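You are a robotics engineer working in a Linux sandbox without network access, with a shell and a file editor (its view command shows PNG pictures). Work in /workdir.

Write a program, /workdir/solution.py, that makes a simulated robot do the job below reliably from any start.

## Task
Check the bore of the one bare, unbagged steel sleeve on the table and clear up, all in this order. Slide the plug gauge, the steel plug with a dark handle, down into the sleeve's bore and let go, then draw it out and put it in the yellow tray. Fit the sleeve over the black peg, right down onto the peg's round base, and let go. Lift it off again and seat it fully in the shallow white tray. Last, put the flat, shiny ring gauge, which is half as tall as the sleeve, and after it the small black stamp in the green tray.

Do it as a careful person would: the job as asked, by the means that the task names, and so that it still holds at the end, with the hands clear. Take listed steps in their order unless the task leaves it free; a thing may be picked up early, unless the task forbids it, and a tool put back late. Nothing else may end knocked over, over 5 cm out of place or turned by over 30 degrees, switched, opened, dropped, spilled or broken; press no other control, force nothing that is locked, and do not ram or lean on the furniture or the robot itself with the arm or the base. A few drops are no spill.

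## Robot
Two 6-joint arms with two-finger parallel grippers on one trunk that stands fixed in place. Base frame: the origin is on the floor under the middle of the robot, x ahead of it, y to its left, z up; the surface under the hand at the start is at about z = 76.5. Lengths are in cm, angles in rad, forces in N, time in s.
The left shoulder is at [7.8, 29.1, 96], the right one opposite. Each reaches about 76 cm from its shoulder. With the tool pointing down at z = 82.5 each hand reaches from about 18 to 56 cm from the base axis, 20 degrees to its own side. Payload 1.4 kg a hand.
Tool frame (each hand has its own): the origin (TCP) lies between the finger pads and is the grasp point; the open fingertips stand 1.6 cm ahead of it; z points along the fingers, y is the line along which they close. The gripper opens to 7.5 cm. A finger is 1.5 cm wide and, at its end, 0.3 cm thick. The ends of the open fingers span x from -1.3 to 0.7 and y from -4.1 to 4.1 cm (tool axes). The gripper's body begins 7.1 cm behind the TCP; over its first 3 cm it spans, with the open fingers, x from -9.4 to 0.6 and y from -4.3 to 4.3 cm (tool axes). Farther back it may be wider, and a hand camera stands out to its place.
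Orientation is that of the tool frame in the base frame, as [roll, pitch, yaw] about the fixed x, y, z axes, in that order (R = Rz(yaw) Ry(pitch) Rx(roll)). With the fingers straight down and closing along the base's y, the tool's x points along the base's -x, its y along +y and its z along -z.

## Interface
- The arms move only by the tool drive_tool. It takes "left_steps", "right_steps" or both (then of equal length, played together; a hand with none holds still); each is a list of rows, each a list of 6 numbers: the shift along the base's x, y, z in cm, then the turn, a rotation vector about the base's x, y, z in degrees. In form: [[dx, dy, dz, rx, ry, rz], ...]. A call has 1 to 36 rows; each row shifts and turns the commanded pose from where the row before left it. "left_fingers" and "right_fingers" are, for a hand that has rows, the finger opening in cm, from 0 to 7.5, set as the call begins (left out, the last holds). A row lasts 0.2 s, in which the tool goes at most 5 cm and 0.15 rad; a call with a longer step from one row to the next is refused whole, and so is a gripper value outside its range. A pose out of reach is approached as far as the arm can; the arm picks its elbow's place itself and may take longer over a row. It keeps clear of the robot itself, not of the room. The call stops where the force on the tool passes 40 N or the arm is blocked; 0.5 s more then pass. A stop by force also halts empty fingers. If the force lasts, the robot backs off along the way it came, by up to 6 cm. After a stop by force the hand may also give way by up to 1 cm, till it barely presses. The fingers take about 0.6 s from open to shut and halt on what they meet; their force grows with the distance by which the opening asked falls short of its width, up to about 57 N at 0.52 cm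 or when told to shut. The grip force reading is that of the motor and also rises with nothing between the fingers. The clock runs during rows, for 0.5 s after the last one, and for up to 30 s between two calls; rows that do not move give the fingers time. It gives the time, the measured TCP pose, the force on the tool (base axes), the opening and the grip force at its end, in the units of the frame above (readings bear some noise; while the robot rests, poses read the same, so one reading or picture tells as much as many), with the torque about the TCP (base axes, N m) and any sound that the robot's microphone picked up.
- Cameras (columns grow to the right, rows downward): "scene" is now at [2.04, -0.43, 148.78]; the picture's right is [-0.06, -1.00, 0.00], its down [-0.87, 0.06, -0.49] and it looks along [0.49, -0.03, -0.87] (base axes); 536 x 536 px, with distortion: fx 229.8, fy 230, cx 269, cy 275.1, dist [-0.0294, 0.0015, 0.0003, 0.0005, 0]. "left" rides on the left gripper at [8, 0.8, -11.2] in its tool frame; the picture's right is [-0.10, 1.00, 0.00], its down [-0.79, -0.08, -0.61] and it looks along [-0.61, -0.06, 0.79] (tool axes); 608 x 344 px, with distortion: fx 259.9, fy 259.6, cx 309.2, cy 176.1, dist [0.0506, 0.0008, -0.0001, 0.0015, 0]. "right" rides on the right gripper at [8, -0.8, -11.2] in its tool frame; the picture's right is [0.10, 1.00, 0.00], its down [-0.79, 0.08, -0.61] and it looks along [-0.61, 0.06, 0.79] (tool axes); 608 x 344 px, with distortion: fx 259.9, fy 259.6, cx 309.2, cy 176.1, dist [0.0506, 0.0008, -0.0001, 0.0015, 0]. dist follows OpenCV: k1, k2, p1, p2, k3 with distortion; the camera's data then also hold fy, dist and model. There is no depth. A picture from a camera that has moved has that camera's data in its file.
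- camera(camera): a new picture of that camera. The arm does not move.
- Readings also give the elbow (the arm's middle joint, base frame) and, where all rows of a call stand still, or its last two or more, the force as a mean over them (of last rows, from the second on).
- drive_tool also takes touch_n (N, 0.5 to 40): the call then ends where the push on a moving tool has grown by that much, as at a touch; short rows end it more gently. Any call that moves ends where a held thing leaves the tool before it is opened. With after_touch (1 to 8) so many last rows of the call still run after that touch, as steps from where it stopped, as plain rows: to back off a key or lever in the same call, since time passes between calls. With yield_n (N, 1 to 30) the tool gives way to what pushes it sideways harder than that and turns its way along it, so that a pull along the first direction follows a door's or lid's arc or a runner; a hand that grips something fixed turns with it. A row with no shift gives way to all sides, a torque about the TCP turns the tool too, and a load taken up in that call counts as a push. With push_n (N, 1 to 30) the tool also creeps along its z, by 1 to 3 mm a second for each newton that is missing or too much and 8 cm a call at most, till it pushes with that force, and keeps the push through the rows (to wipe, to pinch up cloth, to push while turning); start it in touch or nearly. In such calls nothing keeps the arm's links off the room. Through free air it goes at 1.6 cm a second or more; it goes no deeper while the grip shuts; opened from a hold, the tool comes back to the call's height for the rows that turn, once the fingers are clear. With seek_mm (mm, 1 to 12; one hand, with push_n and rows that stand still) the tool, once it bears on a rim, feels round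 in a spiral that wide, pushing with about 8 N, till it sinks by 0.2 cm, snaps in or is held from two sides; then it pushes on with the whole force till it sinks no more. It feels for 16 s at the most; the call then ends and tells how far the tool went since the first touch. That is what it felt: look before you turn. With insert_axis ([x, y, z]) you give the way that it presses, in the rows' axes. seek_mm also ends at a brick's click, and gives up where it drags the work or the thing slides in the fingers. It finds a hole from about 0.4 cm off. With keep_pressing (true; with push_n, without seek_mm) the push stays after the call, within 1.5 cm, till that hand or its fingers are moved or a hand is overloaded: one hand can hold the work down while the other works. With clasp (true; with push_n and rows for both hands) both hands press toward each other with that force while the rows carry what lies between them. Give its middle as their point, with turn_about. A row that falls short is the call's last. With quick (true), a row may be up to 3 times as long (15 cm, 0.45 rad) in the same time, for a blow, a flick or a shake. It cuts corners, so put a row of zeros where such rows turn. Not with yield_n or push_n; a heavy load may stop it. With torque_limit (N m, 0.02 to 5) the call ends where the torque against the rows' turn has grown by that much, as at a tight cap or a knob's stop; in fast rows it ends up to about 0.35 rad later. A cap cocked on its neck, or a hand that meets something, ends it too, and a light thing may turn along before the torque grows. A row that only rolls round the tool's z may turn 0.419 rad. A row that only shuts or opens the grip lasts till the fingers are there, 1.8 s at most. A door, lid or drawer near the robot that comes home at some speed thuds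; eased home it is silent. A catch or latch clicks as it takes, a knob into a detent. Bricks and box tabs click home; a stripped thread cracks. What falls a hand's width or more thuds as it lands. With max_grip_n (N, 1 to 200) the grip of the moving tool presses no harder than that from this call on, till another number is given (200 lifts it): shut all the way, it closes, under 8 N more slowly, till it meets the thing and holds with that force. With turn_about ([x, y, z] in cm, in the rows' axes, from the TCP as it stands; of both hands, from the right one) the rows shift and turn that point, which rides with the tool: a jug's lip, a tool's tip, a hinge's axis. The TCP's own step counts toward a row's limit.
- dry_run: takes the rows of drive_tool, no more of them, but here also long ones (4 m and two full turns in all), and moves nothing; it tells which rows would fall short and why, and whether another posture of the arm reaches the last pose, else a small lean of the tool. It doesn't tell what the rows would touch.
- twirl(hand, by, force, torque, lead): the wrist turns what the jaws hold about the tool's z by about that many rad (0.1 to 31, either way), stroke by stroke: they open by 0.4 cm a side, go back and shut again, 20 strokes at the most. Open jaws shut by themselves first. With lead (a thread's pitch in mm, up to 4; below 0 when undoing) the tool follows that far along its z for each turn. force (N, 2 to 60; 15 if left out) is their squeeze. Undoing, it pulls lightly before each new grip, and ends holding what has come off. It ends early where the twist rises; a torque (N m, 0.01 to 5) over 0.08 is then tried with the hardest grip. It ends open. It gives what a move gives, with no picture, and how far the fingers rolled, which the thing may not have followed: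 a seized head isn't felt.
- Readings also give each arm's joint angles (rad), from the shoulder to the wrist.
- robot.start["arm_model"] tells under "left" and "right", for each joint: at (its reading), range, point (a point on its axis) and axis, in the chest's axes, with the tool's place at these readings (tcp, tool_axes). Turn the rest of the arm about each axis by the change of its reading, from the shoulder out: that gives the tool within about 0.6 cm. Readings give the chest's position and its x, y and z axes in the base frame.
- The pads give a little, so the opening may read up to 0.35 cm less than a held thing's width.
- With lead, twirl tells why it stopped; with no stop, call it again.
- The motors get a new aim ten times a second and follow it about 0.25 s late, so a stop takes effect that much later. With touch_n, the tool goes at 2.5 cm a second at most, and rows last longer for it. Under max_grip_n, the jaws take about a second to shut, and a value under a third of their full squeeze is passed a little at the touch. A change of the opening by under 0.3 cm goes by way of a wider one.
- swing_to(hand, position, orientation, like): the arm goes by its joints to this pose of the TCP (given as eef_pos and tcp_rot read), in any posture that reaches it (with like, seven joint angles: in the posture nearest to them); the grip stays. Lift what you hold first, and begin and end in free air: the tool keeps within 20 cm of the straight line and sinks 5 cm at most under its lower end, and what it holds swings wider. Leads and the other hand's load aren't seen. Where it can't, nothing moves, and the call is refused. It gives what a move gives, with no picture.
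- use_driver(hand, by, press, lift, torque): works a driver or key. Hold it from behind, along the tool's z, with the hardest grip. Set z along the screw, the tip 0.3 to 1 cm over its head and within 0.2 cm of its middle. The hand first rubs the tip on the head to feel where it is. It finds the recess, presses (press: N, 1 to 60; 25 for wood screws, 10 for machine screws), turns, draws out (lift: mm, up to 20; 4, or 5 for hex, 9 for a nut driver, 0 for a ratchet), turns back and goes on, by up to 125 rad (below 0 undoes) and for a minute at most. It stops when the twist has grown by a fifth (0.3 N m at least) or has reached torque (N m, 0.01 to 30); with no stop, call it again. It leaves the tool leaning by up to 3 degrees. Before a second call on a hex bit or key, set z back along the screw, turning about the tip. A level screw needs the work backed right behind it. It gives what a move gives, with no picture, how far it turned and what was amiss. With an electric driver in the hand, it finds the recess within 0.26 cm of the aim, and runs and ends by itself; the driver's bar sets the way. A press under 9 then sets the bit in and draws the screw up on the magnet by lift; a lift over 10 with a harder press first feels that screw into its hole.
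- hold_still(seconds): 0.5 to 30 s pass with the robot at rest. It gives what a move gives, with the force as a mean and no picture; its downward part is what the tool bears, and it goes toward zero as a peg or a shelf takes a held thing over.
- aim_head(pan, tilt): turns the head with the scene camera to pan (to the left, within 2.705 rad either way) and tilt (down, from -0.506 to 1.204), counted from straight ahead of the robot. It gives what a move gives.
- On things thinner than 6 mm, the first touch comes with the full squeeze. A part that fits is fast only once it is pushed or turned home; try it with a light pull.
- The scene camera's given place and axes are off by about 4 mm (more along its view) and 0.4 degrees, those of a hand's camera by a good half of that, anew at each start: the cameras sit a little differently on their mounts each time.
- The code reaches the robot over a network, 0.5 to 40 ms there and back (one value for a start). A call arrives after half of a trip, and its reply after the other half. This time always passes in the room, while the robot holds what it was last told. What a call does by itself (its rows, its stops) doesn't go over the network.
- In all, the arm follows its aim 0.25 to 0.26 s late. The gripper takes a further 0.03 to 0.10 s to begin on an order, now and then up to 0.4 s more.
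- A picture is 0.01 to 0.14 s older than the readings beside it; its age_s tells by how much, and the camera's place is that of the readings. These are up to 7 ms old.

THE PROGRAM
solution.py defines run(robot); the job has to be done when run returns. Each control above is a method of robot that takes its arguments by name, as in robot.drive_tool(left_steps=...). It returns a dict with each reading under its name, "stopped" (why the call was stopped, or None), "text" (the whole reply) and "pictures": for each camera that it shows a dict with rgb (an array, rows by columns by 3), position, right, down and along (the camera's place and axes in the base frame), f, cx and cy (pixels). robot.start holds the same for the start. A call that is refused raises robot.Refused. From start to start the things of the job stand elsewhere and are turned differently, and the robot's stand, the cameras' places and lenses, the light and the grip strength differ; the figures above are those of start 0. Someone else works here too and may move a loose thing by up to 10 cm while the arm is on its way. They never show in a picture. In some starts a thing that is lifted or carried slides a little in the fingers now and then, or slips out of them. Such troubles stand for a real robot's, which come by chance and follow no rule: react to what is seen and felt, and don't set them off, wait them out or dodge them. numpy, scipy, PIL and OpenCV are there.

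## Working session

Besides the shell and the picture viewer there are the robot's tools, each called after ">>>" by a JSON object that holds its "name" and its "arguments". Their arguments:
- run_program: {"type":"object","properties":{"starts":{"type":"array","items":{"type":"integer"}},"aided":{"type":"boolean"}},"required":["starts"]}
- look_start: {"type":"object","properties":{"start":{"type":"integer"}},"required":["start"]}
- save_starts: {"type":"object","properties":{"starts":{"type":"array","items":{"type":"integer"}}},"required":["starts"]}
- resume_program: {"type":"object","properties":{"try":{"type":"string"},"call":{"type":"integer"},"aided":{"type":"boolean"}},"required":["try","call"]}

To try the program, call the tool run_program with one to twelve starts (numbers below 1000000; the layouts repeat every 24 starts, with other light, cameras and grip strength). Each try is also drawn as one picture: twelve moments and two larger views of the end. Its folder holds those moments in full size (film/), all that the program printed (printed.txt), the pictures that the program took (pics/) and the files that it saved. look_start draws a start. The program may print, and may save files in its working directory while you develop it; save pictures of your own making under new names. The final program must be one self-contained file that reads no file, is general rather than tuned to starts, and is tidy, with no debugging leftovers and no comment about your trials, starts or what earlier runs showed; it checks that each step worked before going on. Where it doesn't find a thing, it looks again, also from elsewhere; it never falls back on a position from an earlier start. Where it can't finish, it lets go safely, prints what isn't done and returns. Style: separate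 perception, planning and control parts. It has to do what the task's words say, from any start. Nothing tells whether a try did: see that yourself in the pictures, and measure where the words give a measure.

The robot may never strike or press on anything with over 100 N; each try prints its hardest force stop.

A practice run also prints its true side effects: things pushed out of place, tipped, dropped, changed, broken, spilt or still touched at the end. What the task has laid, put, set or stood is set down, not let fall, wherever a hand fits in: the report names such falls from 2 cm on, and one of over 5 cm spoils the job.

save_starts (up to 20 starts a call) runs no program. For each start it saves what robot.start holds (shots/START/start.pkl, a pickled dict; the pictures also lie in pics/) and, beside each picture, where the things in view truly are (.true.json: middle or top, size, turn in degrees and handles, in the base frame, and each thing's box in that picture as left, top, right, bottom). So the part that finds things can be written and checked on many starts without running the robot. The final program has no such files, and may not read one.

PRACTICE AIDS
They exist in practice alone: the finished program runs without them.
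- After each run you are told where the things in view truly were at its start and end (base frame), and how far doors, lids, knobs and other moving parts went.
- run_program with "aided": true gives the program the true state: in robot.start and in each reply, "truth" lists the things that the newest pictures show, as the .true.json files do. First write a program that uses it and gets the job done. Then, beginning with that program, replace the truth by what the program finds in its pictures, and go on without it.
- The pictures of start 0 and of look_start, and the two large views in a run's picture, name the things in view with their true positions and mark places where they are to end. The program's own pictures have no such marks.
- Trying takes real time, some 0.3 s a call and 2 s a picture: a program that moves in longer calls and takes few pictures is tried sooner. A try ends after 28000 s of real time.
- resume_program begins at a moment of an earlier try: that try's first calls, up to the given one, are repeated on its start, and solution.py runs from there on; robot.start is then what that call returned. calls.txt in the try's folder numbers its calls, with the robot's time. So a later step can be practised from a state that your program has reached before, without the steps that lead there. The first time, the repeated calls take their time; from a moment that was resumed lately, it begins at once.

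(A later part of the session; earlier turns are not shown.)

```bash
cd /workdir; cat src/c_world.py
```

```text
# ======================================================================================
# Perception: one joint estimate of the arms, the cameras and the things
# ======================================================================================

def spread_of(shift, swing):
    return np.r_[np.broadcast_to(shift, 3), np.broadcast_to(swing, 3)]


SLACK = spread_of(0.13, 0.35 * DEG)
SEEN, SEEN_AFAR, GONE, FOUND_CLOSE = 0.35, 0.22, 0.2, 0.43
SHIFTS = np.pad(np.mgrid[-1.5:1.5:25j, -1.5:1.5:25j].reshape(2, -1).T, ((0, 0), (0, 4)))
FIXTURES = ["peg", "yellow tray", "green tray", "white tray"]
FITS = {"plug": ("sleeve", 0.0), "sleeve": ("peg", 1.2)}
FOUND = {"peg": 0.36, "yellow tray": 0.42, "green tray": 0.42, "white tray": 0.5,
         "stamp": 0.53, "ring": 0.38, "sleeve": 0.3, "plug": 0.28}


class Estimate:
    """A Gaussian over named blocks of numbers."""
    STEP = 1e-4

    def __init__(self):
        self.mean, self.cov, self.slots = np.zeros(0), np.zeros((0, 0)), {}

    def fade(self, key, spread, keep=0.0):
        """Let a block forget: wholly, so that it is zero with that spread, or but for a part."""
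        if key not in self.slots:
            self.slots[key] = slice(len(self.mean), len(self.mean) + len(spread))
            self.mean, self.cov = np.pad(self.mean, (0, len(spread))), np.pad(self.cov, (0, len(spread)))
        slot = self.slots[key]
        self.mean[slot] *= keep
        self.cov[slot] *= keep
        self.cov[:, slot] *= keep
        self.loosen(key, spread * np.sqrt(1 - keep ** 2))

    def set(self, key, mean, spread):
        self.fade(key, spread)
        self.mean[self.slots[key]] = mean

    def loosen(self, key, spread):
        """Add doubt: a spread for each number, or rows that each are one sigma of a joint change."""
        changes = np.diag(spread) if np.ndim(spread) == 1 else spread
        self.cov[self.slots[key], self.slots[key]] += changes.T @ changes

    def probes(self, state):
        """The state itself, then the state with each number changed a little."""
        return state + self.STEP * np.eye(len(state) + 1, len(state), -1)

    def updated(self, state, slope, miss, weight):
        """Mean and covariance after measurements that miss by so much at this state."""
        info = slope.T @ (slope * weight[:, None])
        cov = np.linalg.solve(np.eye(len(state)) + self.cov @ info, self.cov)
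        return self.mean + cov @ slope.T @ (weight * (miss + slope @ (state - self.mean))), (cov + cov.T) / 2


@dataclass
class Thing:
    """Where a thing is kept: its pose in its host's axes (a hand, another thing or none)."""
    host: str
    anchor: np.ndarray
    missing: bool = False


class World:
    """What is known of the arms and the things.

    An arm's true pose differs from its reading by joint offsets, a shift of its base and
    some slack that changes as it moves; these are estimated along with the things' poses.
    """

    def __init__(self, start):
        chest = pose(start["chest position"], np.array(start["chest axes"]).T)
        self.chains = {hand: Chain(start["arm_model"][hand], chest) for hand in HANDS}
        self.reading, self.opening, self.looked_from = {}, {}, {}
        self.things, self.doubted = {}, []
        self.inward, self.front, self.back = np.zeros(2), -np.inf, np.inf
        self.estimate, self.random = Estimate(), np.random.default_rng(0)
        self.read(start)
        self.mounts = {hand: inverse(self.reading[hand]) @ camera_pose(start["pictures"][hand]) for hand in HANDS}
        self.estimate.fade("scene", spread_of([0.3, 0.3, 0.5], 0.35 * DEG))
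        for name in SHAPES:
            self.estimate.fade(name, np.zeros(6))
        for hand in HANDS:
            self.estimate.fade((hand, "offsets"), np.full(6, 2.2 * DEG))
            self.estimate.fade((hand, "base"), np.full(3, 2.5))
            self.estimate.fade((hand, "slack"), SLACK)
            self.estimate.fade((hand, "mount"), spread_of(0.25, 0.3 * DEG))
            self.looked_from[hand] = self.joints(hand)
            probes = self.estimate.probes(self.estimate.mean)
            tips = self.tool(hand, probes)[:, :3, 3]
            slope = (tips[1:] - tips[0]).T / Estimate.STEP
            self.estimate.mean, self.estimate.cov = self.estimate.updated(probes[0], slope, np.zeros(3), np.ones(3))

    def read(self, reply):
        for hand in HANDS:
            axes = Rotation.from_euler("xyz", reply[f"{hand}_tcp_rot"]).as_matrix()
            self.reading[hand] = pose(reply[f"{hand}_eef_pos"], axes)
            self.opening[hand] = float(reply[f"{hand}_opening"])

    # Poses, for the best estimate or for a stack of states.

    def part(self, key, states):
        return (self.estimate.mean if states is None else states)[..., self.estimate.slots[key]]

    def joints(self, hand):
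        return self.chains[hand].solve(self.reading[hand])[0]

    def tool(self, hand, states=None, joints=None):
        """The tool's true pose, now or when the joints read as given."""
        joints = self.joints(hand) if joints is None else joints
        tool = self.chains[hand].tool_at(joints + self.part((hand, "offsets"), states))
        return pose(self.part((hand, "base"), states)) @ nudged(tool, self.part((hand, "slack"), states))

    def joints_for(self, hand, tools):
        """The joint readings that give true tool poses, and the length to spare."""
        tools = nudged(pose(-self.part((hand, "base"), None)) @ tools, -self.part((hand, "slack"), None))
        joints, spare = self.chains[hand].solve(tools)
        return joints - self.part((hand, "offsets"), None), spare

    def place(self, name, states=None):
        """The pose of a thing or a hand; with no name, that of the table's top."""
        if name is None:
            return standing(0, 0)
        if name in HANDS:
            return self.tool(name, states)
        thing = self.things[name]
        return self.place(thing.host, states) @ nudged(thing.anchor, self.part(name, states))

    def camera(self, view, states=None):
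        if view.source == "scene":
            return view.given @ nudged(np.eye(4), self.part("scene", states))
        mount = nudged(self.mounts[view.source], self.part((view.source, "mount"), states))
        return self.tool(view.source, states) @ mount

    def put(self, name, place, shift=0.0, host=None):
        """Note anew where a thing is, give or take a shift."""
        self.things[name] = Thing(host, inverse(self.place(host)) @ place)
        self.estimate.fade(name, np.zeros(6))
        self.estimate.loosen(name, self.play(name, shift))

    def centre(self, name, other):
        """Note that a standing thing has followed another that is fitted to it."""
        shift = (self.place(other) - self.place(name))[:3, 3] * [1, 1, 0]
        self.things[name].anchor[:3, 3] += shift @ self.place(self.things[name].host)[:3, :3]
        self.estimate.loosen(name, self.play(name, 0.15))

    def load(self, hand):
        return next((name for name, thing in self.things.items() if thing.host == hand), None)

    def lose(self, name):
        """Note that a thing is no longer where it was, and suppose it on the table below."""
        place = uprighted(self.place(name))
        self.put(name, raised(place, TABLE - place[2, 3]), 1.0)
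        self.things[name].missing = True

    def play(self, name, shift):
        """The ways in which a thing may have moved by about so much, as rows of twists.

        In the fingers it mostly slides down, and it may swing about the line between the pads.
        """
        shape, thing = SHAPES[name], self.things[name]
        if thing.host in HANDS:
            down, swing = -self.tool(thing.host)[2, :3], np.array([0, 0.12, 0])
            return shift * np.r_[[np.r_[down, 0, 0, 0], np.r_[np.cross(swing, thing.anchor[:3, 3]), swing]],
                                 np.diag(spread_of(0.15, 0.02))]
        turning = 0 if shape.round and lean_of(thing.anchor) < 0.1 else 1 / shape.half[0]
        return shift * np.diag([1, 1, 0.02, 0, 0, turning])

    # Matching the estimate with a picture.

    def blockers(self, view, name, state=None):
        """The solids that may hide a thing."""
        solids = [(PLATE, np.eye(4))] + view.arms
        for hand in HANDS if view.source == "scene" else [view.source]:
            solids += hand_solids(self.tool(hand, state), self.opening[hand])[:6 if view.source == "scene" else 5]
        for other, thing in self.things.items():
            if other != name and not thing.missing:
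                solids += [(solid, self.place(other, state)) for solid in SHAPES[other].solids]
        return solids

    def contour(self, view, name, state):
        view.camera, shape = self.camera(view, state), SHAPES[name]
        return contour_of(view, shape.solids, shape.rings, self.place(name, state), self.blockers(view, name, state))

    def score(self, view, name, state):
        """How well the picture bears out a thing's pose, and the share of it that is in sight."""
        contour, place = self.contour(view, name, state), self.place(name, state)
        if len(contour) < 10:
            return 0.0, 0.0
        edges = contour.agreement(view, view.project(apply(place, contour.points)), view.blur_at(place[:3, 3]))
        if self.things[name].host is None:
            edges *= 0.5 + 0.5 * shading_of(view, SHAPES[name], place[None], self.blockers(view, name, state))[0]
        return edges / SHAPES[name].crisp, contour.share

    def climb(self, view, names, state, basis, count):
        """Cross-entropy search for the state that best fits the edges; basis rows are one sigma long."""
        middle, cov = np.zeros(len(basis)), np.eye(len(basis))
        for stage in range(7):
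            offsets = self.random.multivariate_normal(middle, cov, count if stage == 0 else max(count // 4, 120))
            states = state + offsets @ basis
            back, tracks = inverse(self.camera(view, states)), []
            for name in names:
                contour = self.contour(view, name, state + middle @ basis)
                if len(contour) >= 10:
                    tracks.append((contour, view.pixels(apply(back @ self.place(name, states), contour.points))))
            if not tracks:
                break
            scatter = np.median(np.concatenate([pixels.std(0).max(1) for _, pixels in tracks]))
            scores = sum(len(c) * c.agreement(view, pixels, 0.5 * scatter) for c, pixels in tracks)
            best = offsets[np.argsort(-scores)[:14]]
            middle, cov = best.mean(0), 1.2 * np.cov(best.T) + 0.06 * cov
            if scatter < 1.2:
                break
        return state + middle @ basis

    def nudge(self, view, name, state, cov):
        """Search one thing's pose alone."""
        sizes, ways = np.linalg.eigh(cov)
        basis = np.zeros((6, len(state)))
        basis[:, self.estimate.slots[name]] = (ways * np.sqrt(np.maximum(sizes, 0))).T
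        return self.climb(view, [name], state, basis, 300)

    def marks(self, names):
        return [name for name in names if not self.things[name].missing and self.things[name].host not in HANDS]

    def lock_on(self, view, names):
        """Search the camera's pose, then that of each thing, as far as they are in doubt."""
        state, cov = self.estimate.mean, self.estimate.cov
        cameras = self.camera(view, self.estimate.probes(state))
        slope = twist_between(cameras[0], cameras[1:]).T / Estimate.STEP
        doubt = slope @ cov @ slope.T
        basis = np.linalg.solve(np.linalg.cholesky(doubt), slope @ cov)
        count = 3000 if doubt[3:, 3:].trace() > (2 * DEG) ** 2 else 500
        tries = [self.climb(view, self.marks(names), state, 1.3 * basis, count) for _ in range(3)]
        state = max(tries, key=lambda tried: self.support(view, names, tried))
        for name in names:
            slot = self.estimate.slots[name]
            state = self.nudge(view, name, state, 2 * (cov - basis.T @ basis)[slot, slot])
        return state

    def support(self, view, names, state):
        """How well the picture bears out the standing things taken together; not a number if none is in sight."""
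        marks = [self.score(view, name, state) for name in self.marks(names)]
        scores, shares = np.array([mark for mark in marks if mark[1] > 0.25] or [(np.nan, 1.0)]).T
        return scores @ shares / shares.sum()

    def lock_afresh(self, view, names, state):
        """Search again with more doubt about the arm, and keep that doubt if it helps."""
        cov = self.estimate.cov.copy()
        self.estimate.loosen((view.source, "offsets"), np.full(6, 1.5 * DEG))
        for name in self.marks(names):
            self.estimate.loosen(name, self.play(name, 0.3))
        other = self.lock_on(view, names)
        note("RELOCK", self.support(view, names, other), self.support(view, names, state))
        if self.support(view, names, other) > SEEN + 0.08:
            return other
        self.estimate.cov = cov
        return state

    def slides(self, view, name, state):
        """States that fit the picture with a held thing slid down in the fingers by various lengths."""
        play = self.play(name, 1.0)
        near = play * np.r_[0.3, 1.0, np.full(6, 0.6)][:, None]
        states = np.tile(state, (6, 1))
        states[:, self.estimate.slots[name]] += np.outer(0.6 * np.arange(6), play[0])
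        return [self.nudge(view, name, slid, near.T @ near) for slid in states]

    def shifts(self, view, name, state):
        """The state that fits the picture best with a standing thing shifted a little."""
        contour, states = self.contour(view, name, state), np.tile(state, (len(SHIFTS), 1))
        states[:, self.estimate.slots[name]] += SHIFTS
        places = self.place(name, states)
        scores = contour.agreement(view, view.project(apply(places, contour.points)), view.blur_at(places[0, :3, 3]))
        return [self.nudge(view, name, states[scores.argmax()], self.play(name, 0.1) ** 2)]

    def follow(self, view, name, state):
        """Take a thing to have slid or shifted only if the picture clearly says so."""
        (score, share), held = self.score(view, name, state), self.things[name].host in HANDS
        if not held and share < 0.3:
            return state
        others = (self.slides if held else self.shifts)(view, name, state)
        scores, shares = np.array([self.score(view, name, other) for other in others]).T
        scores *= np.sqrt(np.minimum(shares / max(share, 0.1), 1))
        if max(scores) < (1.15 * max(score, 0.1) + 0.05 if held else max(score, SEEN) + 0.05):
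            return state
        best = others[np.argmax(scores)]
        note("FOLLOW", name, score, max(scores), self.part(name, best - state))
        self.estimate.loosen(name, self.play(name, 1.0 if held else 0.5 * np.linalg.norm(self.part(name, best - state))))
        return best

    def fit(self, view, names, state):
        """Update the estimate from the edges of things, and of the empty fingers."""
        hand = view.source
        for reach in (3, 2, 2) if hand in HANDS else (1.5, 1.5):
            probes = self.estimate.probes(state)
            back = inverse(self.camera(view, probes))
            tracks = [(self.contour(view, name, state), self.place(name, probes), 1.0 if SHAPES[name].floor else 0.5, reach)
                      for name in names]
            if hand in HANDS and not self.load(hand):
                for side, solids in FINGERS.items():
                    places = self.tool(hand, probes) @ pose([0, side * self.opening[hand] / 2, 0])
                    contour = contour_of(view, solids, (), places[0])
                    tracks.append((contour.only(contour.points[:, 2] > -0.9), places, 1.0, reach ** 2 - 1))
            rows = []
            for contour, places, noise, far in tracks:
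                if len(contour) >= 6:
                    pixels = view.pixels(apply(back @ places, contour.points))
                    miss, trust = contour.nearest_edges(view, pixels[0], far)
                    weight = trust / (1 + (2.5 * miss / far) ** 2)
                    weight *= min(1.0, 16 / max(weight.sum(), 1)) / noise ** 2
                    rows.append((((pixels[1:] - pixels[0]) * contour.normals).sum(-1).T / Estimate.STEP, miss, weight))
            if not rows:
                return
            state, cov = self.estimate.updated(state, *map(np.concatenate, zip(*rows)))
        self.estimate.mean, self.estimate.cov = state, cov
        view.camera = self.camera(view)

    def observe(self, source, picture):
        """Take in a picture. Returns its view and the names of the things that it bears out."""
        view, travel = View(source, picture), 0.0
        if source == "scene":
            view.arms = [solid for hand in HANDS for solid in self.chains[hand].solids(self.joints(hand))]
        else:
            self.reading[source] = view.given @ inverse(self.mounts[source])
            travel = np.abs(self.joints(source) - self.looked_from[source]).sum()
            self.estimate.fade((source, "slack"), SLACK, np.exp(-0.03 - travel))
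            self.estimate.loosen((source, "offsets"), np.full(6, 0.08 * DEG * np.sqrt(travel)))
            self.looked_from[source] = self.joints(source)
        names = self.marks(self.things) if source == "scene" else \
            [name for name, thing in self.things.items() if thing.host not in HANDS or thing.host == source]
        for name in names:
            self.estimate.loosen(name, self.play(name, 0.03))
        state, seen = self.lock_on(view, names), []
        if source in HANDS and self.support(view, names, state) < SEEN:
            state = self.lock_afresh(view, names, state)
        for name in names if source in HANDS else ():
            state = self.follow(view, name, state)
        for name in names:
            thing, (score, share) = self.things[name], self.score(view, name, state)
            enough = SEEN_AFAR if source == "scene" or thing.host == source else SEEN
            if share > 0.18 and score > enough + 0.12 * thing.missing:
                seen.append(name)
                thing.missing = False
            else:
                state[self.estimate.slots[name]] = self.part(name, None)
                thing.missing |= share > 0.5 and score < GONE and thing.host not in HANDS
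        self.fit(view, seen, state)
        return view, seen

    # Finding things.

    def distance(self, spots):
        """How far spots on the table are from the nearer arm's foot."""
        return np.min([np.linalg.norm(spots - chain.foot[:2], axis=1) for chain in self.chains.values()], axis=0)

    def bound(self, view):
        """Note the strip that the work lies in: from the table's edge to the last tray. Stock stands behind it."""
        places = np.array([self.place(name)[:2, 3] for name in self.things])
        self.inward, edge = front_edge(view, self.blockers(view, None), places)
        self.front, self.back = edge - 2, max((places @ self.inward).max() + 2, edge + 30)

    def free_spots(self, view, name, step, near):
        """Places in the strip, within reach and in sight, where no other thing stands."""
        spots = table_spots(step).reshape(-1, 2)
        spots = spots[self.distance(spots) < 72 if near is None else np.linalg.norm(spots - near[:2, 3], axis=1) < 14]
        spots = spots[(spots @ self.inward > self.front) & (spots @ self.inward < self.back + 10 * (name in FIXTURES))]
        points = on_table(spots, 0.5)
        free = view.shows(points, [(PLATE, np.eye(4))])
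        for other, thing in self.things.items():
            if other != name and not thing.missing and thing.host is None:
                local, shape = apply(inverse(self.place(other)), points), SHAPES[other]
                free &= shape.gap(local) > 0.7 * SHAPES[name].half[1]
                if SHAPES[name].floor:
                    free &= (np.abs(local[:, :2]) > shape.half).any(1)
        return spots[free]

    def resting(self, name, place):
        """What a thing found at a pose on the table rests on, and its pose there."""
        for other, thing in self.things.items():
            shape, local = SHAPES[other], (inverse(self.place(other)) @ place)[:2, 3]
            if shape.floor and not SHAPES[name].floor and not thing.missing and (np.abs(local) < shape.half).all():
                return other, raised(place, shape.floor)
        return None, place

    def doubt(self, view, name):
        """A close look has not borne a thing out: if it should have, note that it is not there."""
        if self.score(view, name, None)[1] > 0.4:
            self.things[name].missing = True
            if self.things[name].host is None:
                self.doubted.append((name, self.place(name)))

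    def trust(self, name, place):
        """Less than 1 for a place out of easy reach; nothing where a close look has shown that a thing is not."""
        if any(other == name and apart(place, empty) < 2.0 for other, empty in self.doubted):
            return 0.0
        return 1 - (0 if SHAPES[name].floor else 0.35) * np.clip((self.distance(place[None, :2, 3])[0] - 55) / 12, 0, 1)

    def search(self, view, name, near=None):
        """Look for a thing all over a picture, or near a pose; note its place if it is there."""
        shape, finds = SHAPES[name], []
        before = (self.place(name), 0.3, self.things[name].host) if name in self.things else None
        step = 1.0 if shape.floor else 0.5
        view.camera = self.camera(view)
        places = scan(view, shape, np.eye(4), self.free_spots(view, name, step, near), step, self.blockers(view, name))
        guesses = [(*self.resting(name, place), 0.7 * step) for place in places]
        host, seat = FITS.get(name, (None, 0))
        if before and host in self.marks(self.things):
            guesses.append((host, raised(self.place(host), seat), 0.03))
        for host, place, shift in guesses:
            self.put(name, place, 0.0, host)
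            state = self.nudge(view, name, self.estimate.mean, self.play(name, shift) ** 2)
            score, share = self.score(view, name, state)
            score *= min(1.0, share + (0.15 if host is None else 0.45))
            score *= self.trust(name, self.place(name, state)) if view.source == "scene" else 1
            finds.append((score, self.place(name, state), 4 * shift, host))
        note("finds", name, [(round(float(f[0]), 2), f[1][:3, 3].round(1).tolist()) for f in sorted(finds, key=lambda f: -f[0])[:2]]); self.finds = finds
        score, *found = max(finds, key=lambda find: find[0], default=(0.0,))
        if score > (FOUND[name] if view.source == "scene" else FOUND_CLOSE):
            self.put(name, *found)
            self.fit(view, [name], self.estimate.mean)
            return True
        if before:
            self.put(name, *before)
            self.things[name].missing = True
        else:
            self.things.pop(name, None)
        return False
```

```bash
cd /workdir; cat src/e_control.py src/z_dev.py; cat dev/ed.py dev/sm.sh dev/build.sh; cat dev/t9.py
```

```text
# ======================================================================================
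# Control
# ======================================================================================

STIFFNESS = np.array([80, 80, 80, 10, 10, 10]) * 100.0
FRICTION = np.array([2.0, 11.0, 7.5, 4.2, 4.5, 3.2]) * 1e-3
SCATTER, CREEP = 2.5e-3, 1.5e-3
BLOCKED = spread_of(1.5, 0.045)


class Stopped(Trouble):
    """A move ended before its time."""


class Arm:
    """Moves one hand.

    Its soft joints trail their aim by a bias, by their friction and by the weight that the hand
    bears. These are estimated as it goes, and the aim leads the joints by as much.
    """

    def __init__(self, robot, world, hand):
        self.robot, self.world, self.hand, self.chain = robot, world, hand, world.chains[hand]
        self.aim, self.lag = world.joints(hand), Estimate()
        self.lag.fade("bias", np.full(6, SCATTER))
        self.lag.set("friction", FRICTION, 0.35 * FRICTION)
        self.bear(0.0)

    @property
    def tool(self):
        return self.world.tool(self.hand)

    @property
    def opening(self):
        return self.world.opening[self.hand]

    @property
    def load(self):
        return self.world.load(self.hand)

    @property
    def release_width(self):
        return min(self.opening + 3.0, OPEN)

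    def held(self):
        """The pose of the load in tool axes; without one, that of the tool."""
        return inverse(self.tool) @ self.world.place(self.load) if self.load else np.eye(4)

    def bear(self, weight):
        """From the next move on carry so many newtons; below zero, press down with them."""
        self.lag.set("weight", [weight], np.array([0.15 * abs(weight)]))

    def lag_terms(self, joints, sense):
        """The matrix that turns bias, friction and weight into each joint's lag."""
        probes = joints + Estimate.STEP * np.eye(7, 6, -1)
        heights = (self.world.tool(self.hand, joints=probes) @ self.held() @ pose(1.5 * UP))[:, 2, 3]
        return np.c_[np.eye(6), np.diag(sense), (heights[1:] - heights[0]) / Estimate.STEP / STIFFNESS]

    def aim_for(self, joints, sense):
        return joints + self.lag_terms(joints, sense) @ self.lag.mean

    def learn(self, before, sense):
        """Refine the lag from where a free move has come to rest."""
        after = self.world.joints(self.hand)
        travel = min(np.abs(after - before).sum(), 1.0)
        self.lag.loosen("bias", np.full(6, 0.3e-3 + 1.5e-3 * np.sqrt(travel)))
        self.lag.loosen("friction", 0.2 * FRICTION * np.sqrt(travel))
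        rub = self.aim - self.aim_for(after, np.zeros(6))
        slid = (sense != 0) & (np.abs(after - before) > CREEP)
        telling = slid | (np.abs(rub) > self.lag.mean[self.lag.slots["friction"]])
        terms = self.lag_terms(after, np.where(slid, sense, np.sign(rub)))
        miss = self.aim - after - terms @ self.lag.mean
        if (np.abs(twist_between(*self.chain.tool_at(np.array([after, after + telling * miss])))) > BLOCKED).any():
            note("blocked", 1e3 * miss)
            self.send(self.aim_for(after, np.zeros(6))[None])
            raise Stopped("the hand has met something")
        weight = telling / (SCATTER ** 2 + (0.2 * miss) ** 2)
        self.lag.mean, self.lag.cov = self.lag.updated(self.lag.mean, terms, miss, weight)

    def drive(self, rows, **options):
        for first in range(0, len(rows), 36):
            reply = self.robot.drive_tool(**{f"{self.hand}_steps": rows[first:first + 36].tolist()}, **options)
            self.world.read(reply)
            if reply["stopped"]:
                self.aim = self.world.joints(self.hand)
            elif "out of reach" in reply["text"]:
                self.aim = self.aim_for(self.world.joints(self.hand), np.zeros(6))
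            load = self.load
            if load and (self.opening < 1.0 or "left the tool" in (reply["stopped"] or "")):
                self.world.lose(load)
                self.bear(0.0)
                raise Stopped(f"the {load} has slipped out of the fingers")
            if reply["stopped"] or "out of reach" in reply["text"]:
                raise Stopped(reply["stopped"] or "a pose was out of reach")

    def send(self, aims):
        tools = self.chain.tool_at(np.r_[self.aim[None], aims])
        rows = twist_between(tools[:-1], tools[1:]) / [1, 1, 1, DEG, DEG, DEG]
        split = int(np.ceil(max(np.linalg.norm(rows[:, :3], axis=1).max() / 4.8,
                                np.linalg.norm(rows[:, 3:], axis=1).max() / 8.3, 1)))
        self.aim = aims[-1]
        self.drive(np.r_[np.repeat(rows / split, split, axis=0), np.zeros((1, 6))])

    def run(self, path, pace, touching=False):
        """Lead the joints' readings through a path, at a pace in cm a row, easing in and out."""
        before = self.world.joints(self.hand)
        path = np.r_[before[None], path]
        steps = twist_between(self.chain.tool_at(path[:-1]), self.chain.tool_at(path[1:]))
        spans = np.maximum(np.linalg.norm(steps[:, :3], axis=1) / pace, np.linalg.norm(steps[:, 3:], axis=1) / 0.09)
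        marks = np.r_[0, np.cumsum(spans + 1e-6)]
        count = int(np.ceil(marks[-1])) + 2 * (marks[-1] > 3)
        speeds = np.minimum(np.minimum(np.arange(1, count + 1), np.arange(count, 0, -1)), 3)
        times = marks[-1] * np.cumsum(speeds) / speeds.sum()
        aims, last, sense = [], before, np.zeros(6)
        for joints in np.stack([np.interp(times, marks, column) for column in path.T], 1):
            moving = np.abs(joints - last) > CREEP
            sense, last = np.where(moving, np.sign(joints - last), sense), np.where(moving, joints, last)
            aims.append(self.aim_for(joints, sense))
        self.send(np.array(aims))
        if not touching:
            self.learn(before, sense)

    def glide(self, goal, pace, touching=False):
        """Go straight to a true tool pose."""
        line = nudged(self.tool, np.linspace(0, 1, 9)[1:, None] * twist_between(self.tool, goal))
        joints, spare = self.world.joints_for(self.hand, line)
        if spare.min() < 0 or self.chain.room(joints[-1]) < 0:
            raise Trouble("a pose is out of reach")
        self.run(joints, pace, touching)

    def nearest(self, goal):
        """A tool pose as near to a goal as the joints allow."""
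        joints = self.world.joints_for(self.hand, goal)[0]
        return self.world.tool(self.hand, joints=self.chain.within(joints))

    def miss(self, goal):
        """How far the fingers, or the foot of what they hold, are from where a goal puts them."""
        shift = (goal @ self.held() - self.tool @ self.held())[:3, 3]
        return max(np.linalg.norm(shift * [1, 1, 0.6]), 8 * np.linalg.norm(twist_between(self.tool, goal)[3:]))

    def reach(self, goal, pace, tolerance):
        """Go straight to a pose and correct until the readings agree with it."""
        for _ in range(4):
            if self.miss(goal) < tolerance:
                break
            self.glide(goal, pace)

    def travel(self, goal):
        """Go to a pose over whatever is in the way."""
        start, end = plan_route(self.world, self.hand, goal)
        self.reach(self.world.tool(self.hand, joints=start), 2.0, 0.5)
        self.run(np.linspace(self.world.joints(self.hand), end, 20)[1:], 2.2 if self.load else 3.5)
        self.reach(goal, 1.5, 0.6)

    def press(self, force):
        """Stay where the hand is and press straight down with so many newtons."""
        self.bear(-force)
        self.send(np.linspace(self.aim, self.aim_for(self.world.joints(self.hand), np.zeros(6)), 4)[1:])

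    def wiggle(self, middle, sway, rise=0.0):
        """Rock and twist the load about its own axis round a tool pose, rising meanwhile."""
        phase = np.linspace(0, 1, 25)[1:]
        size = sway * np.minimum(1, 4 * np.minimum(phase, 1 - phase))[:, None]
        swings = size * np.c_[np.cos(4 * np.pi * phase), np.sin(4 * np.pi * phase), 3 * np.sin(6 * np.pi * phase)]
        pivot = self.held() @ pose(UP)
        tools = nudged(middle @ pivot, np.c_[np.outer(rise * phase, UP), swings]) @ inverse(pivot)
        joints = self.world.joints_for(self.hand, tools)[0]
        senses = np.clip(np.diff(np.r_[self.world.joints(self.hand)[None], joints], axis=0) / (2 * CREEP), -1, 1)
        self.send(np.array([self.aim_for(*row) for row in zip(joints, senses)]))

    def draw(self, rise):
        """Pull the load straight up out of a close fit, rocking it where it sticks."""
        start = self.tool
        self.bear(WEIGHT[self.load])
        for height in np.linspace(0, rise, int(np.ceil(rise / 1.6)) + 1)[1:]:
            self.glide(raised(start, height), 0.4, touching=True)
            for sway in (0.7, 1.5, 2.5, None):
                risen = self.tool[2, 3] - start[2, 3]
                note("draw", height, risen)
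                if risen > height - 0.65:
                    break
                if sway is None:
                    raise Stopped(f"the {self.load} sticks")
                self.wiggle(raised(start, risen), sway * DEG, height - risen)

    def withdraw(self):
        """Open the hand and, if it is low, back off to where it has a view of what is under it."""
        if self.opening < OPEN - 0.3:
            self.fingers(self.release_width)
        if self.tool[2, 3] < TABLE + 11:
            look, above = approach_of(self.tool)
            self.reach(self.nearest(above), 0.8, 0.5)
            self.reach(self.nearest(look), 1.5, 1.0)

    def fingers(self, opening):
        self.drive(np.zeros((2, 6)), **{f"{self.hand}_fingers": float(opening)})


# ---- development hooks (not part of the final program) ----
import pickle as _pk, time as _time, os as _os, copy as _copy, traceback as _tb
np.set_printoptions(suppress=True, linewidth=220, precision=2)
_LOG = []
_NAMES = {'bare steel sleeve': 'sleeve', 'plug gauge': 'plug', 'black bore gauge peg': 'peg', '30 mm ring gauge': 'ring', 'pre-inked inspection stamp': 'stamp', 'yellow sample tray': 'yellow tray', 'green bore-ok tray': 'green tray', 'white to-measure tray': 'white tray'}
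_S = {'n': 0, 'truth': {}, 'calls': 0, 'f': None}
def note(*a):
    if _S['f']:
        _S['f'].write('[%d] ' % _S['calls'] + ' '.join('%.2f' % x if isinstance(x, float) else str(x) for x in a) + '\n'); _S['f'].flush()
class _Robot:
    def __init__(s, r): s._r = r; s.start = r.start; s.Refused = r.Refused
    def __getattr__(s, name):
        f = getattr(s._r, name)
        def g(**k):
            o = f(**k); _S['calls'] += 1
            if 'truth' in o and name == 'camera': _S['truth'] = {_NAMES[t['name']]: t for t in o['truth'] if t['name'] in _NAMES and 'centre' in t}
            if name != 'camera':
                _LOG.append((_S['calls'], name, k, {a: b for a, b in o.items() if a not in ('pictures', 'truth')}))
                extra = [l for l in o['text'].split('\n') if not l.startswith(('clock', 'left_', 'right_', 'chest', 'head pan', 'left joints allow', 'right joints allow'))]
                if o.get('stopped') or extra: note('  !', name, o.get('stopped'), extra)
                for h in HANDS:
                    if h + '_fingers' in k: note('  fingers', h, k[h + '_fingers'], '->', o[h + '_opening'], o[h + '_gripper_force'], 't', o['clock'])
            return o
        return g
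def _hook():
    ob = World.observe
    def observe(w, source, picture):
        _S['n'] += 1; _os.makedirs('looks', exist_ok=True)
        p = dict(picture); p['rgb'] = cv2.imencode('.png', picture['rgb'])[1]
        _pk.dump((dict(vars(w), things={k: vars(t) for k, t in w.things.items()}, estimate=vars(w.estimate), chains={k: vars(c) for k, c in w.chains.items()}), source, p, _S['truth']), open('looks/%03d.pkl' % _S['n'], 'wb'))
        before = w.tool(source) if source in HANDS else None
        v, seen = ob(w, source, picture); txt = []
        for n in w.things:
            sc, sh = w.score(v, n, None)
            if sh > .25:
                e = ''
                if n in _S['truth'] and n in ('plug', 'sleeve', 'ring', 'stamp', 'peg'):
                    t = _S['truth'][n]; c = apply(w.place(n), np.array([[0, 0, {'plug': 5.5, 'sleeve': 1.75, 'ring': .9, 'stamp': 3.4, 'peg': 2.9}[n]]]))[0]
                    e = '[%.1f %.1f %.1f' % tuple(c - t['centre']) + (' t%s/%.0f]' % (t['tilt'], lean_of(w.place(n)) / DEG) if t['tilt'] or w.things[n].host in HANDS else ']')
                txt.append('%s%s %.2f/%.1f%s' % (n[:3], '' if n in seen else '?', sc, sh, e))
        tw = twist_between(before, w.tool(source)) if before is not None else np.zeros(6)
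        note('look', _S['n'], source, 'd%.2f/%.1f' % (np.linalg.norm(tw[:3]), np.linalg.norm(tw[3:]) / DEG), ' '.join(txt))
        return v, seen
    World.observe = observe
    se = World.search
    def search(w, view, name, near=None):
        r = se(w, view, name, near); note('search', name, near is not None, r); return r
    World.search = search
    re_ = Arm.reach
    def reach(a, goal, pace, tol):
        c = _S['calls']; m0 = a.miss(goal); re_(a, goal, pace, tol)
        if _S['calls'] > c and tol < .3: note('  reach %.2f->%.2f (tol %.2f) in %d' % (m0, a.miss(goal), tol, _S['calls'] - c))
    Arm.reach = reach
    pp = plan_pick
    def pp2(world, name, goal, hands=HANDS):
        p = pp(world, name, goal, hands); T = world.place(name) @ p.grip
        note('plan', name, goal.host, p.hand, 'pitch %.0f' % (180 - lean_of(T) / DEG), 'heading %.0f' % (np.arctan2(-T[0, 1], T[1, 1]) / DEG), 'w', float(p.width)); return p
    globals()['plan_pick'] = pp2
_run = run
def run(robot):
    _S['f'] = open('dev.txt', 'w'); _hook(); t0 = _time.time()
    pr = print
    globals()['print'] = lambda *a: (pr(*a), note('PRINT', *a))
    try: _run(_Robot(robot))
    except Exception: note(_tb.format_exc()); pr(_tb.format_exc()[-600:])
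    finally:
        note('end', _time.time() - t0, _time.process_time()); _pk.dump(_LOG, open('moves.pkl', 'wb'))
def sub(f,a,b):
    f='/workdir/src/'+{'A':'a_base','B':'b_view','C':'c_world','D':'d_plan','E':'e_control','F':'f_job','Z':'z_dev'}[f]+'.py'
    s=open(f).read(); assert s.count(a)==1,(f,s.count(a),a); open(f,'w').write(s.replace(a,b))
def between(f,a,z,b):
    f='/workdir/src/'+{'A':'a_base','B':'b_view','C':'c_world','D':'d_plan','E':'e_control','F':'f_job','Z':'z_dev'}[f]+'.py'
    s=open(f).read(); assert s.count(a)==1,(f,s.count(a),a); i=s.index(a); j=s.index(z,i+1) if z else len(s); open(f,'w').write(s[:i]+b+s[j:])
#!/bin/bash
cd /workdir; for r in runs/$1_*; do echo "== $r"; grep -E "PRINT|FOLLOW|RELOCK|blocked|  !|wiggle|enter|rock|seated|Trace|Error|end |search .* True (True|False)|search .* False False" $r/dev.txt | sed -E 's/ +/ /g; s/ -?0\. -?0\. -?0\. -?0\. \]/]/' | cut -c1-130 | awk '{ if ($2=="enter"||$2=="wiggle"||$2=="seated"||$2=="rock") printf "%s%s ", substr($2,1,1),$3; else if ($2=="FOLLOW") printf "%s F:%s ", $1, substr($0,index($0,$3)); else if ($2=="search") printf "%s S:%s%s ", $1,$3,($NF=="True"?"+":"-"); else print "\n" $0}' | grep -v '^$' | head -${2:-24}; done
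#!/bin/bash
cd /workdir; cat src/[a-z]_*.py > dev/sol.py; [ "$1" = s ] && cp dev/sol.py solution.py; true
from lk import *
def why(w,hand,name,grip,goal,opening):
    seats=np.concatenate([pose([*spot,goal.seat],spin(UP,HEADINGS)) for spot in goal.spots]);places=w.place(goal.host)@seats;tools=places@grip
    st=np.stack([tools,arrival_of(goal,tools),*approach_of(tools)],1);j,sp=w.joints_for(hand,st);room=w.chains[hand].room(j)
    pts,b=hand_points(opening);P=apply(st,pts);free=(np.minimum(gaps(w,P,[name]),P[...,2]-TABLE+2*(b==0))-b).min(2)
    hull=gaps(w,apply(places,SHAPES[name].hull),[name]).min(1)
    m=np.minimum(np.minimum(sp.min(1)-.4,(room.min(1)-.04)*10),free.min(1)-.15)
    for k in np.argsort(-m)[:4]: print('  ',seats[k,:2,3],'hd %.0f'%(np.arctan2(-tools[k,0,1],tools[k,1,1])/DEG),'pitch %.0f'%(180-lean_of(tools[k])/DEG),'spare',sp[k],'room',room[k],'free',free[k],'hull %.1f'%hull[k],(j[k,0]/DEG).round())
if __name__=='__main__':
    w,src,p,tr=load('014_start9',42);g=STEPS[3][2]
    why(w,'right','sleeve',inverse(w.place('sleeve'))@w.tool('right'),g,7.5)
    w,src,p,tr=load('014_start9',38)
    for h in HANDS:
      for pt in (35,40,45,50,55,60):
        print(h,pt);why(w,h,'sleeve',grips_of('sleeve',pt*DEG)[0][0],g,7.5)
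```

```bash
cd /workdir; cat src/b_view.py
```

```text
# ======================================================================================
# Perception: edges of known shapes in one picture
# ======================================================================================

CONTRAST = {"grey": 10.0, "dark": 25.0, "yellow": 25.0, "green": 12.0}
BLURS = np.array([0.7, 1.0, 1.5, 2.2, 3.2, 4.5, 6.0])


def sample(image, pixels):
    """Bilinear look-up of any array of pixel places."""
    flat = pixels.reshape(-1, 2).astype(np.float32)
    count = len(flat)
    flat = np.concatenate([flat, np.zeros((1024 - count % 1024, 2), np.float32)]).reshape(-1, 1024, 2)
    values = cv2.remap(image, flat, None, cv2.INTER_LINEAR, borderMode=cv2.BORDER_CONSTANT)
    return values.reshape((-1,) + image.shape[2:])[:count].reshape(pixels.shape[:-1] + image.shape[2:])


def camera_pose(picture):
    axes = np.array([picture["right"], picture["down"], picture["along"]], float).T
    return pose(picture["position"], Rotation.from_matrix(axes).as_matrix())


class View:
    """A picture, its lens, the camera's given and estimated poses, and the robot's parts in the way."""

    def __init__(self, source, picture):
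        self.source, self.lens = source, picture
        self.camera = self.given = camera_pose(picture)
        self.size = np.array(picture["rgb"].shape[1::-1])
        red, green, blue = cv2.split(picture["rgb"].astype(np.float32))
        grey, yellow, leafy = (red + green + blue) / 3, np.minimum(red, green) - blue, green - np.maximum(red, blue)
        tint = 1.5 * np.maximum(np.maximum(yellow - 22, leafy - 5), 0)
        self.paint = {"grey": grey - tint, "dark": -grey - tint, "yellow": yellow, "green": leafy}
        self.arms, self.slopes = [], {}

    @property
    def eye(self):
        return self.camera[:3, 3]

    def scale(self, point):
        """Pixels to the centimetre at a point."""
        return self.lens["f"] / np.linalg.norm(point - self.eye)

    def pixels(self, seen):
        """Pixels of points given in camera axes."""
        depth = np.maximum(seen[..., 2], 0.5)
        x, y = np.clip(seen[..., 0] / depth, -2, 2), np.clip(seen[..., 1] / depth, -2, 2)
        k1, k2, p1, p2, k3 = self.lens.get("dist", np.zeros(5))
        r2 = x * x + y * y
        gain = 1 + r2 * (k1 + r2 * (k2 + r2 * k3))
        u = x * gain + 2 * p1 * x * y + p2 * (r2 + 2 * x * x)
        v = y * gain + p1 * (r2 + 2 * y * y) + 2 * p2 * x * y
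        return np.stack([self.lens["f"] * u + self.lens["cx"],
                         self.lens.get("fy", self.lens["f"]) * v + self.lens["cy"]], -1)

    def blur_at(self, point):
        """The blur in pixels at which a thing's edges are compared with the picture."""
        return 0.7 if self.source == "scene" else max(1.0, 0.08 * self.scale(point))

    def project(self, points):
        return self.pixels(apply(inverse(self.camera), points))

    def shows(self, points, blockers=(), dark=False):
        """Which points lie in the frame and clear of the blockers' (solid, pose) pairs.

        Dark points do not show against a dark blocker behind them either.
        """
        seen = apply(inverse(self.camera), points)
        at = self.pixels(seen)
        keep = (seen[:, 2] > 3) & (at > 3).all(1) & (at < self.size - 4).all(1)
        for solid, place in blockers:
            if keep.any():
                back, margin = inverse(place), min(2.5 / self.scale(place[:3, 3]), 0.6)
                in_line, hidden = solid.covers(apply(back, self.eye[None])[0], apply(back, points), margin)
                keep &= ~(hidden | (in_line & dark & (solid.paint == "dark")))
        return keep

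    def slope(self, paint, blur):
        """Gradient of a paint, scaled so that a sharp step reads as its height."""
        blur = BLURS[np.abs(BLURS - blur).argmin()]
        if (paint, blur) not in self.slopes:
            smooth = cv2.GaussianBlur(self.paint[paint], (0, 0), blur)
            gain = np.sqrt(2 * np.pi * (blur ** 2 + 1)) / 8
            self.slopes[paint, blur] = cv2.merge([cv2.Sobel(smooth, -1, 1, 0, scale=gain),
                                                  cv2.Sobel(smooth, -1, 0, 1, scale=gain)])
        return self.slopes[paint, blur]


@dataclass
class Contour:
    """Visible edge points of a thing in its own axes, with their outward normals in the picture.

    The weights give each paint the same say; they would add up to 1 if nothing were hidden.
    """
    points: np.ndarray
    normals: np.ndarray
    paints: np.ndarray
    weights: np.ndarray

    def __len__(self):
        return len(self.points)

    @property
    def share(self):
        return self.weights.sum()

    def only(self, which):
        return Contour(self.points[which], self.normals[which], self.paints[which], self.weights[which])

    def gradients(self, view, pixels, blur):
        """The picture's step across and along each edge, in units of its paint's contrast.

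        The points run along the last axis but one. Steel may be lighter or darker than what
        is behind it; the other paints must fall off outward.
        """
        across, along = np.zeros((2,) + pixels.shape[:-1], np.float32)
        for paint in np.unique(self.paints):
            which = self.paints == paint
            slope = sample(view.slope(paint, blur), pixels[..., which, :]) / CONTRAST[paint]
            nx, ny = self.normals[which].T
            step = -(slope[..., 0] * nx + slope[..., 1] * ny)
            across[..., which] = np.abs(step) if paint == "grey" else step
            along[..., which] = np.abs(slope[..., 0] * ny - slope[..., 1] * nx)
        return across, along

    def agreement(self, view, pixels, blur):
        """Up to 1: how far the picture has edges of the right way at these pixels."""
        across, along = self.gradients(view, pixels, blur)
        return np.maximum((across - along) / (np.abs(across) + along + 1), -0.2) @ self.weights / self.share

    def nearest_edges(self, view, pixels, reach):
        """Distance along each normal to the likeliest edge nearby, and how far to trust it."""
        steps = np.arange(-reach - 0.5, reach + 0.51, 0.5)
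        across, along = self.gradients(view, pixels + steps[:, None, None] * self.normals, 0.7)
        strength = across * (across > 0.8 * along)
        before, middle, after = strength[:-2], strength[1:-1], strength[2:]
        peaks = np.where((middle >= before) & (middle > after) & (before > 0) & (after > 0), middle, 0)
        best = (np.sqrt(peaks) * np.exp(-0.5 * (steps[1:-1, None] / (0.7 * reach)) ** 2)).argmax(0)
        low, top, high, found = (a[best, np.arange(len(best))] for a in (before, middle, after, peaks))
        offset = steps[1:-1][best] + 0.25 * (high - low) / np.maximum(2 * top - low - high, 1e-6)
        return np.where(found > 0, offset, 0), found ** 2 / (found ** 2 + 1)


def ring_edges(rings, eye):
    """Edges inside a bore that show through its mouth."""
    for radius, z in rings:
        mouth, top = rings[0]
        points, outward = arc(radius, z, count=40), arc(1, 0, count=40)
        exits = points + (eye - points) * (top - z) / max(eye[2] - z, 1e-3)
        seen = (np.linalg.norm(exits[:, :2], axis=1) < mouth + (0.01 if z == top else -0.12)) & (eye[2] > top)
        yield points[seen], np.cross(UP, outward[seen]), outward[seen], np.full(seen.sum(), "grey")


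def solid_edges(solid, others, eye):
    """Outline of a solid, for steel also its front creases, where its thing leaves them in sight."""
    sight = eye - solid.points
    front_a, front_b = (solid.side_a * sight).sum(1) > 0, (solid.side_b * sight).sum(1) > 0
    seen = (front_a != front_b) | (front_a & front_b & solid.sharp & (solid.paint == "grey"))
    for other in others:
        enter, leave = other.span(eye, solid.points[seen], 0.02)
        seen[seen] = ~((enter < leave) & ((enter < 1) | (other.paint == solid.paint)))
    outward = solid.side_a[seen] + solid.side_b[seen]
    return solid.points[seen], solid.tangents[seen], outward, np.full(seen.sum(), solid.paint)


def contour_of(view, solids, rings, at, blockers=()):
    """What the view should show of solids at a pose."""
    eye = apply(inverse(at), view.eye[None])[0]
    edges = [solid_edges(solid, [s for s in solids if s is not solid], eye) for solid in solids]
    points, tangents, outward, paints = map(np.concatenate, zip(*edges, *ring_edges(rings, eye)))
    keep = view.shows(apply(at, points), blockers, paints == "dark")
    here, ahead, out = (view.project(apply(at, (points + 0.02 * step)[keep])) for step in (0, tangents, outward))
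    normals = unit(ahead - here)[:, ::-1] * [1, -1]
    normals *= np.where((normals * (out - here)).sum(1) < 0, -1, 1)[:, None]
    _, kind, counts = np.unique(paints, return_inverse=True, return_counts=True)
    return Contour(points[keep], normals, paints[keep], 1 / (len(counts) * counts[kind[keep]]))


def shading_of(view, shape, places, blockers=()):
    """From 0 to 1 for each pose: seen from afar, is the thing lighter and darker where it should be?"""
    if shape.shading is None or view.source != "scene":
        return np.ones(len(places))
    eye = apply(inverse(places[0]), view.eye[None])[0]
    facing = places @ pose(axes=spin(UP, shape.round * np.arctan2(eye[1], eye[0])))
    levels = []
    for points in shape.shading:
        points = points[view.shows(apply(facing[0], points), blockers)]
        if len(points) < 3:
            return np.full(len(places), 0.7)
        levels.append(sample(view.paint["grey"], view.project(apply(facing, points))))
    light = levels[0].mean(1) - (2.0 * levels[0].std(1) if len(shape.rings) == 1 else 0)
    dark = np.max([level.mean(1) for level in levels[1:]], axis=0)
    return np.clip(1 + (shape.shade - dark / np.maximum(light, 1)) / 0.15, 0, 1)


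def table_spots(step):
    return np.mgrid[-10:80:step, -75:75:step].transpose(1, 2, 0)


def on_table(spots, height=0.0):
    return np.insert(spots, 2, TABLE + height, axis=-1)


def front_edge(view, blockers, behind):
    """The table's edge as normal and offset: the clearest line between the robot and some spots behind it."""
    spots = table_spots(0.5)
    top = cv2.GaussianBlur(sample(view.lens["rgb"].astype(np.float32), view.project(on_table(spots))), (0, 0), 1.5)
    slopes, spots = np.stack(np.gradient(top, axis=(0, 1)), -1).reshape(-1, 3, 2), spots.reshape(-1, 2)
    shown, lines = view.shows(on_table(spots), blockers), []
    for normal in arc(1, 0, -np.pi / 2, np.pi / 2, 120)[:, :2]:
        offsets = spots @ normal
        near = shown & (offsets > 0) & (offsets < (behind @ normal).min() - 4)
        across, along = (np.linalg.norm(slopes[near] @ way, axis=1) for way in (normal, normal[::-1] * [1, -1]))
        votes = np.bincount(offsets[near].astype(int), np.maximum(across - 2 * along, 0) / (across + along + 4), 1)
        lines.append((votes.max(), normal, votes.argmax() + 0.5))
    return max(lines, key=lambda line: line[0])[1:]


def scan(view, shape, rest, spots, step, blockers, count=5):
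    """The likeliest poses of a thing that rests in a given way on one of the spots."""
    turns = [0.0] if shape.round and lean_of(rest) % np.pi < 0.1 else \
        np.arange(0, np.pi if lean_of(rest) < 0.1 else 2 * np.pi, min(1.5 * step / shape.half[0], 0.35))
    tiles = np.floor(spots / (0.14 * (view.eye[2] - TABLE) + 1))
    scores, places = [np.zeros(0)], [np.zeros((0, 4, 4))]
    for tile in np.unique(tiles, axis=0):
        inside = spots[(tiles == tile).all(1)]
        inside = np.r_[inside.mean(0)[None], inside]
        for angle in turns:
            stack = pose(on_table(inside), spin(UP, angle)) @ rest
            contour = contour_of(view, shape.solids, shape.rings, stack[0])
            if contour.share > 0.4:
                pixels = view.project(apply(stack, contour.points))
                score = contour.agreement(view, pixels, 0.55 * step * view.scale(stack[0, :3, 3]))
                scores.append(score * (0.5 + 0.5 * shading_of(view, shape, stack)))
                places.append(stack)
    scores, places, best = np.concatenate(scores), np.concatenate(places), []
    while len(best) < count and scores.max(initial=0) > 0.1:
        place = places[scores.argmax()]
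        scores[apart(places, place) < 2.5] = 0
        if contour_of(view, shape.solids, shape.rings, place, blockers).share > 0.4:
            best.append(place)
    return best
```

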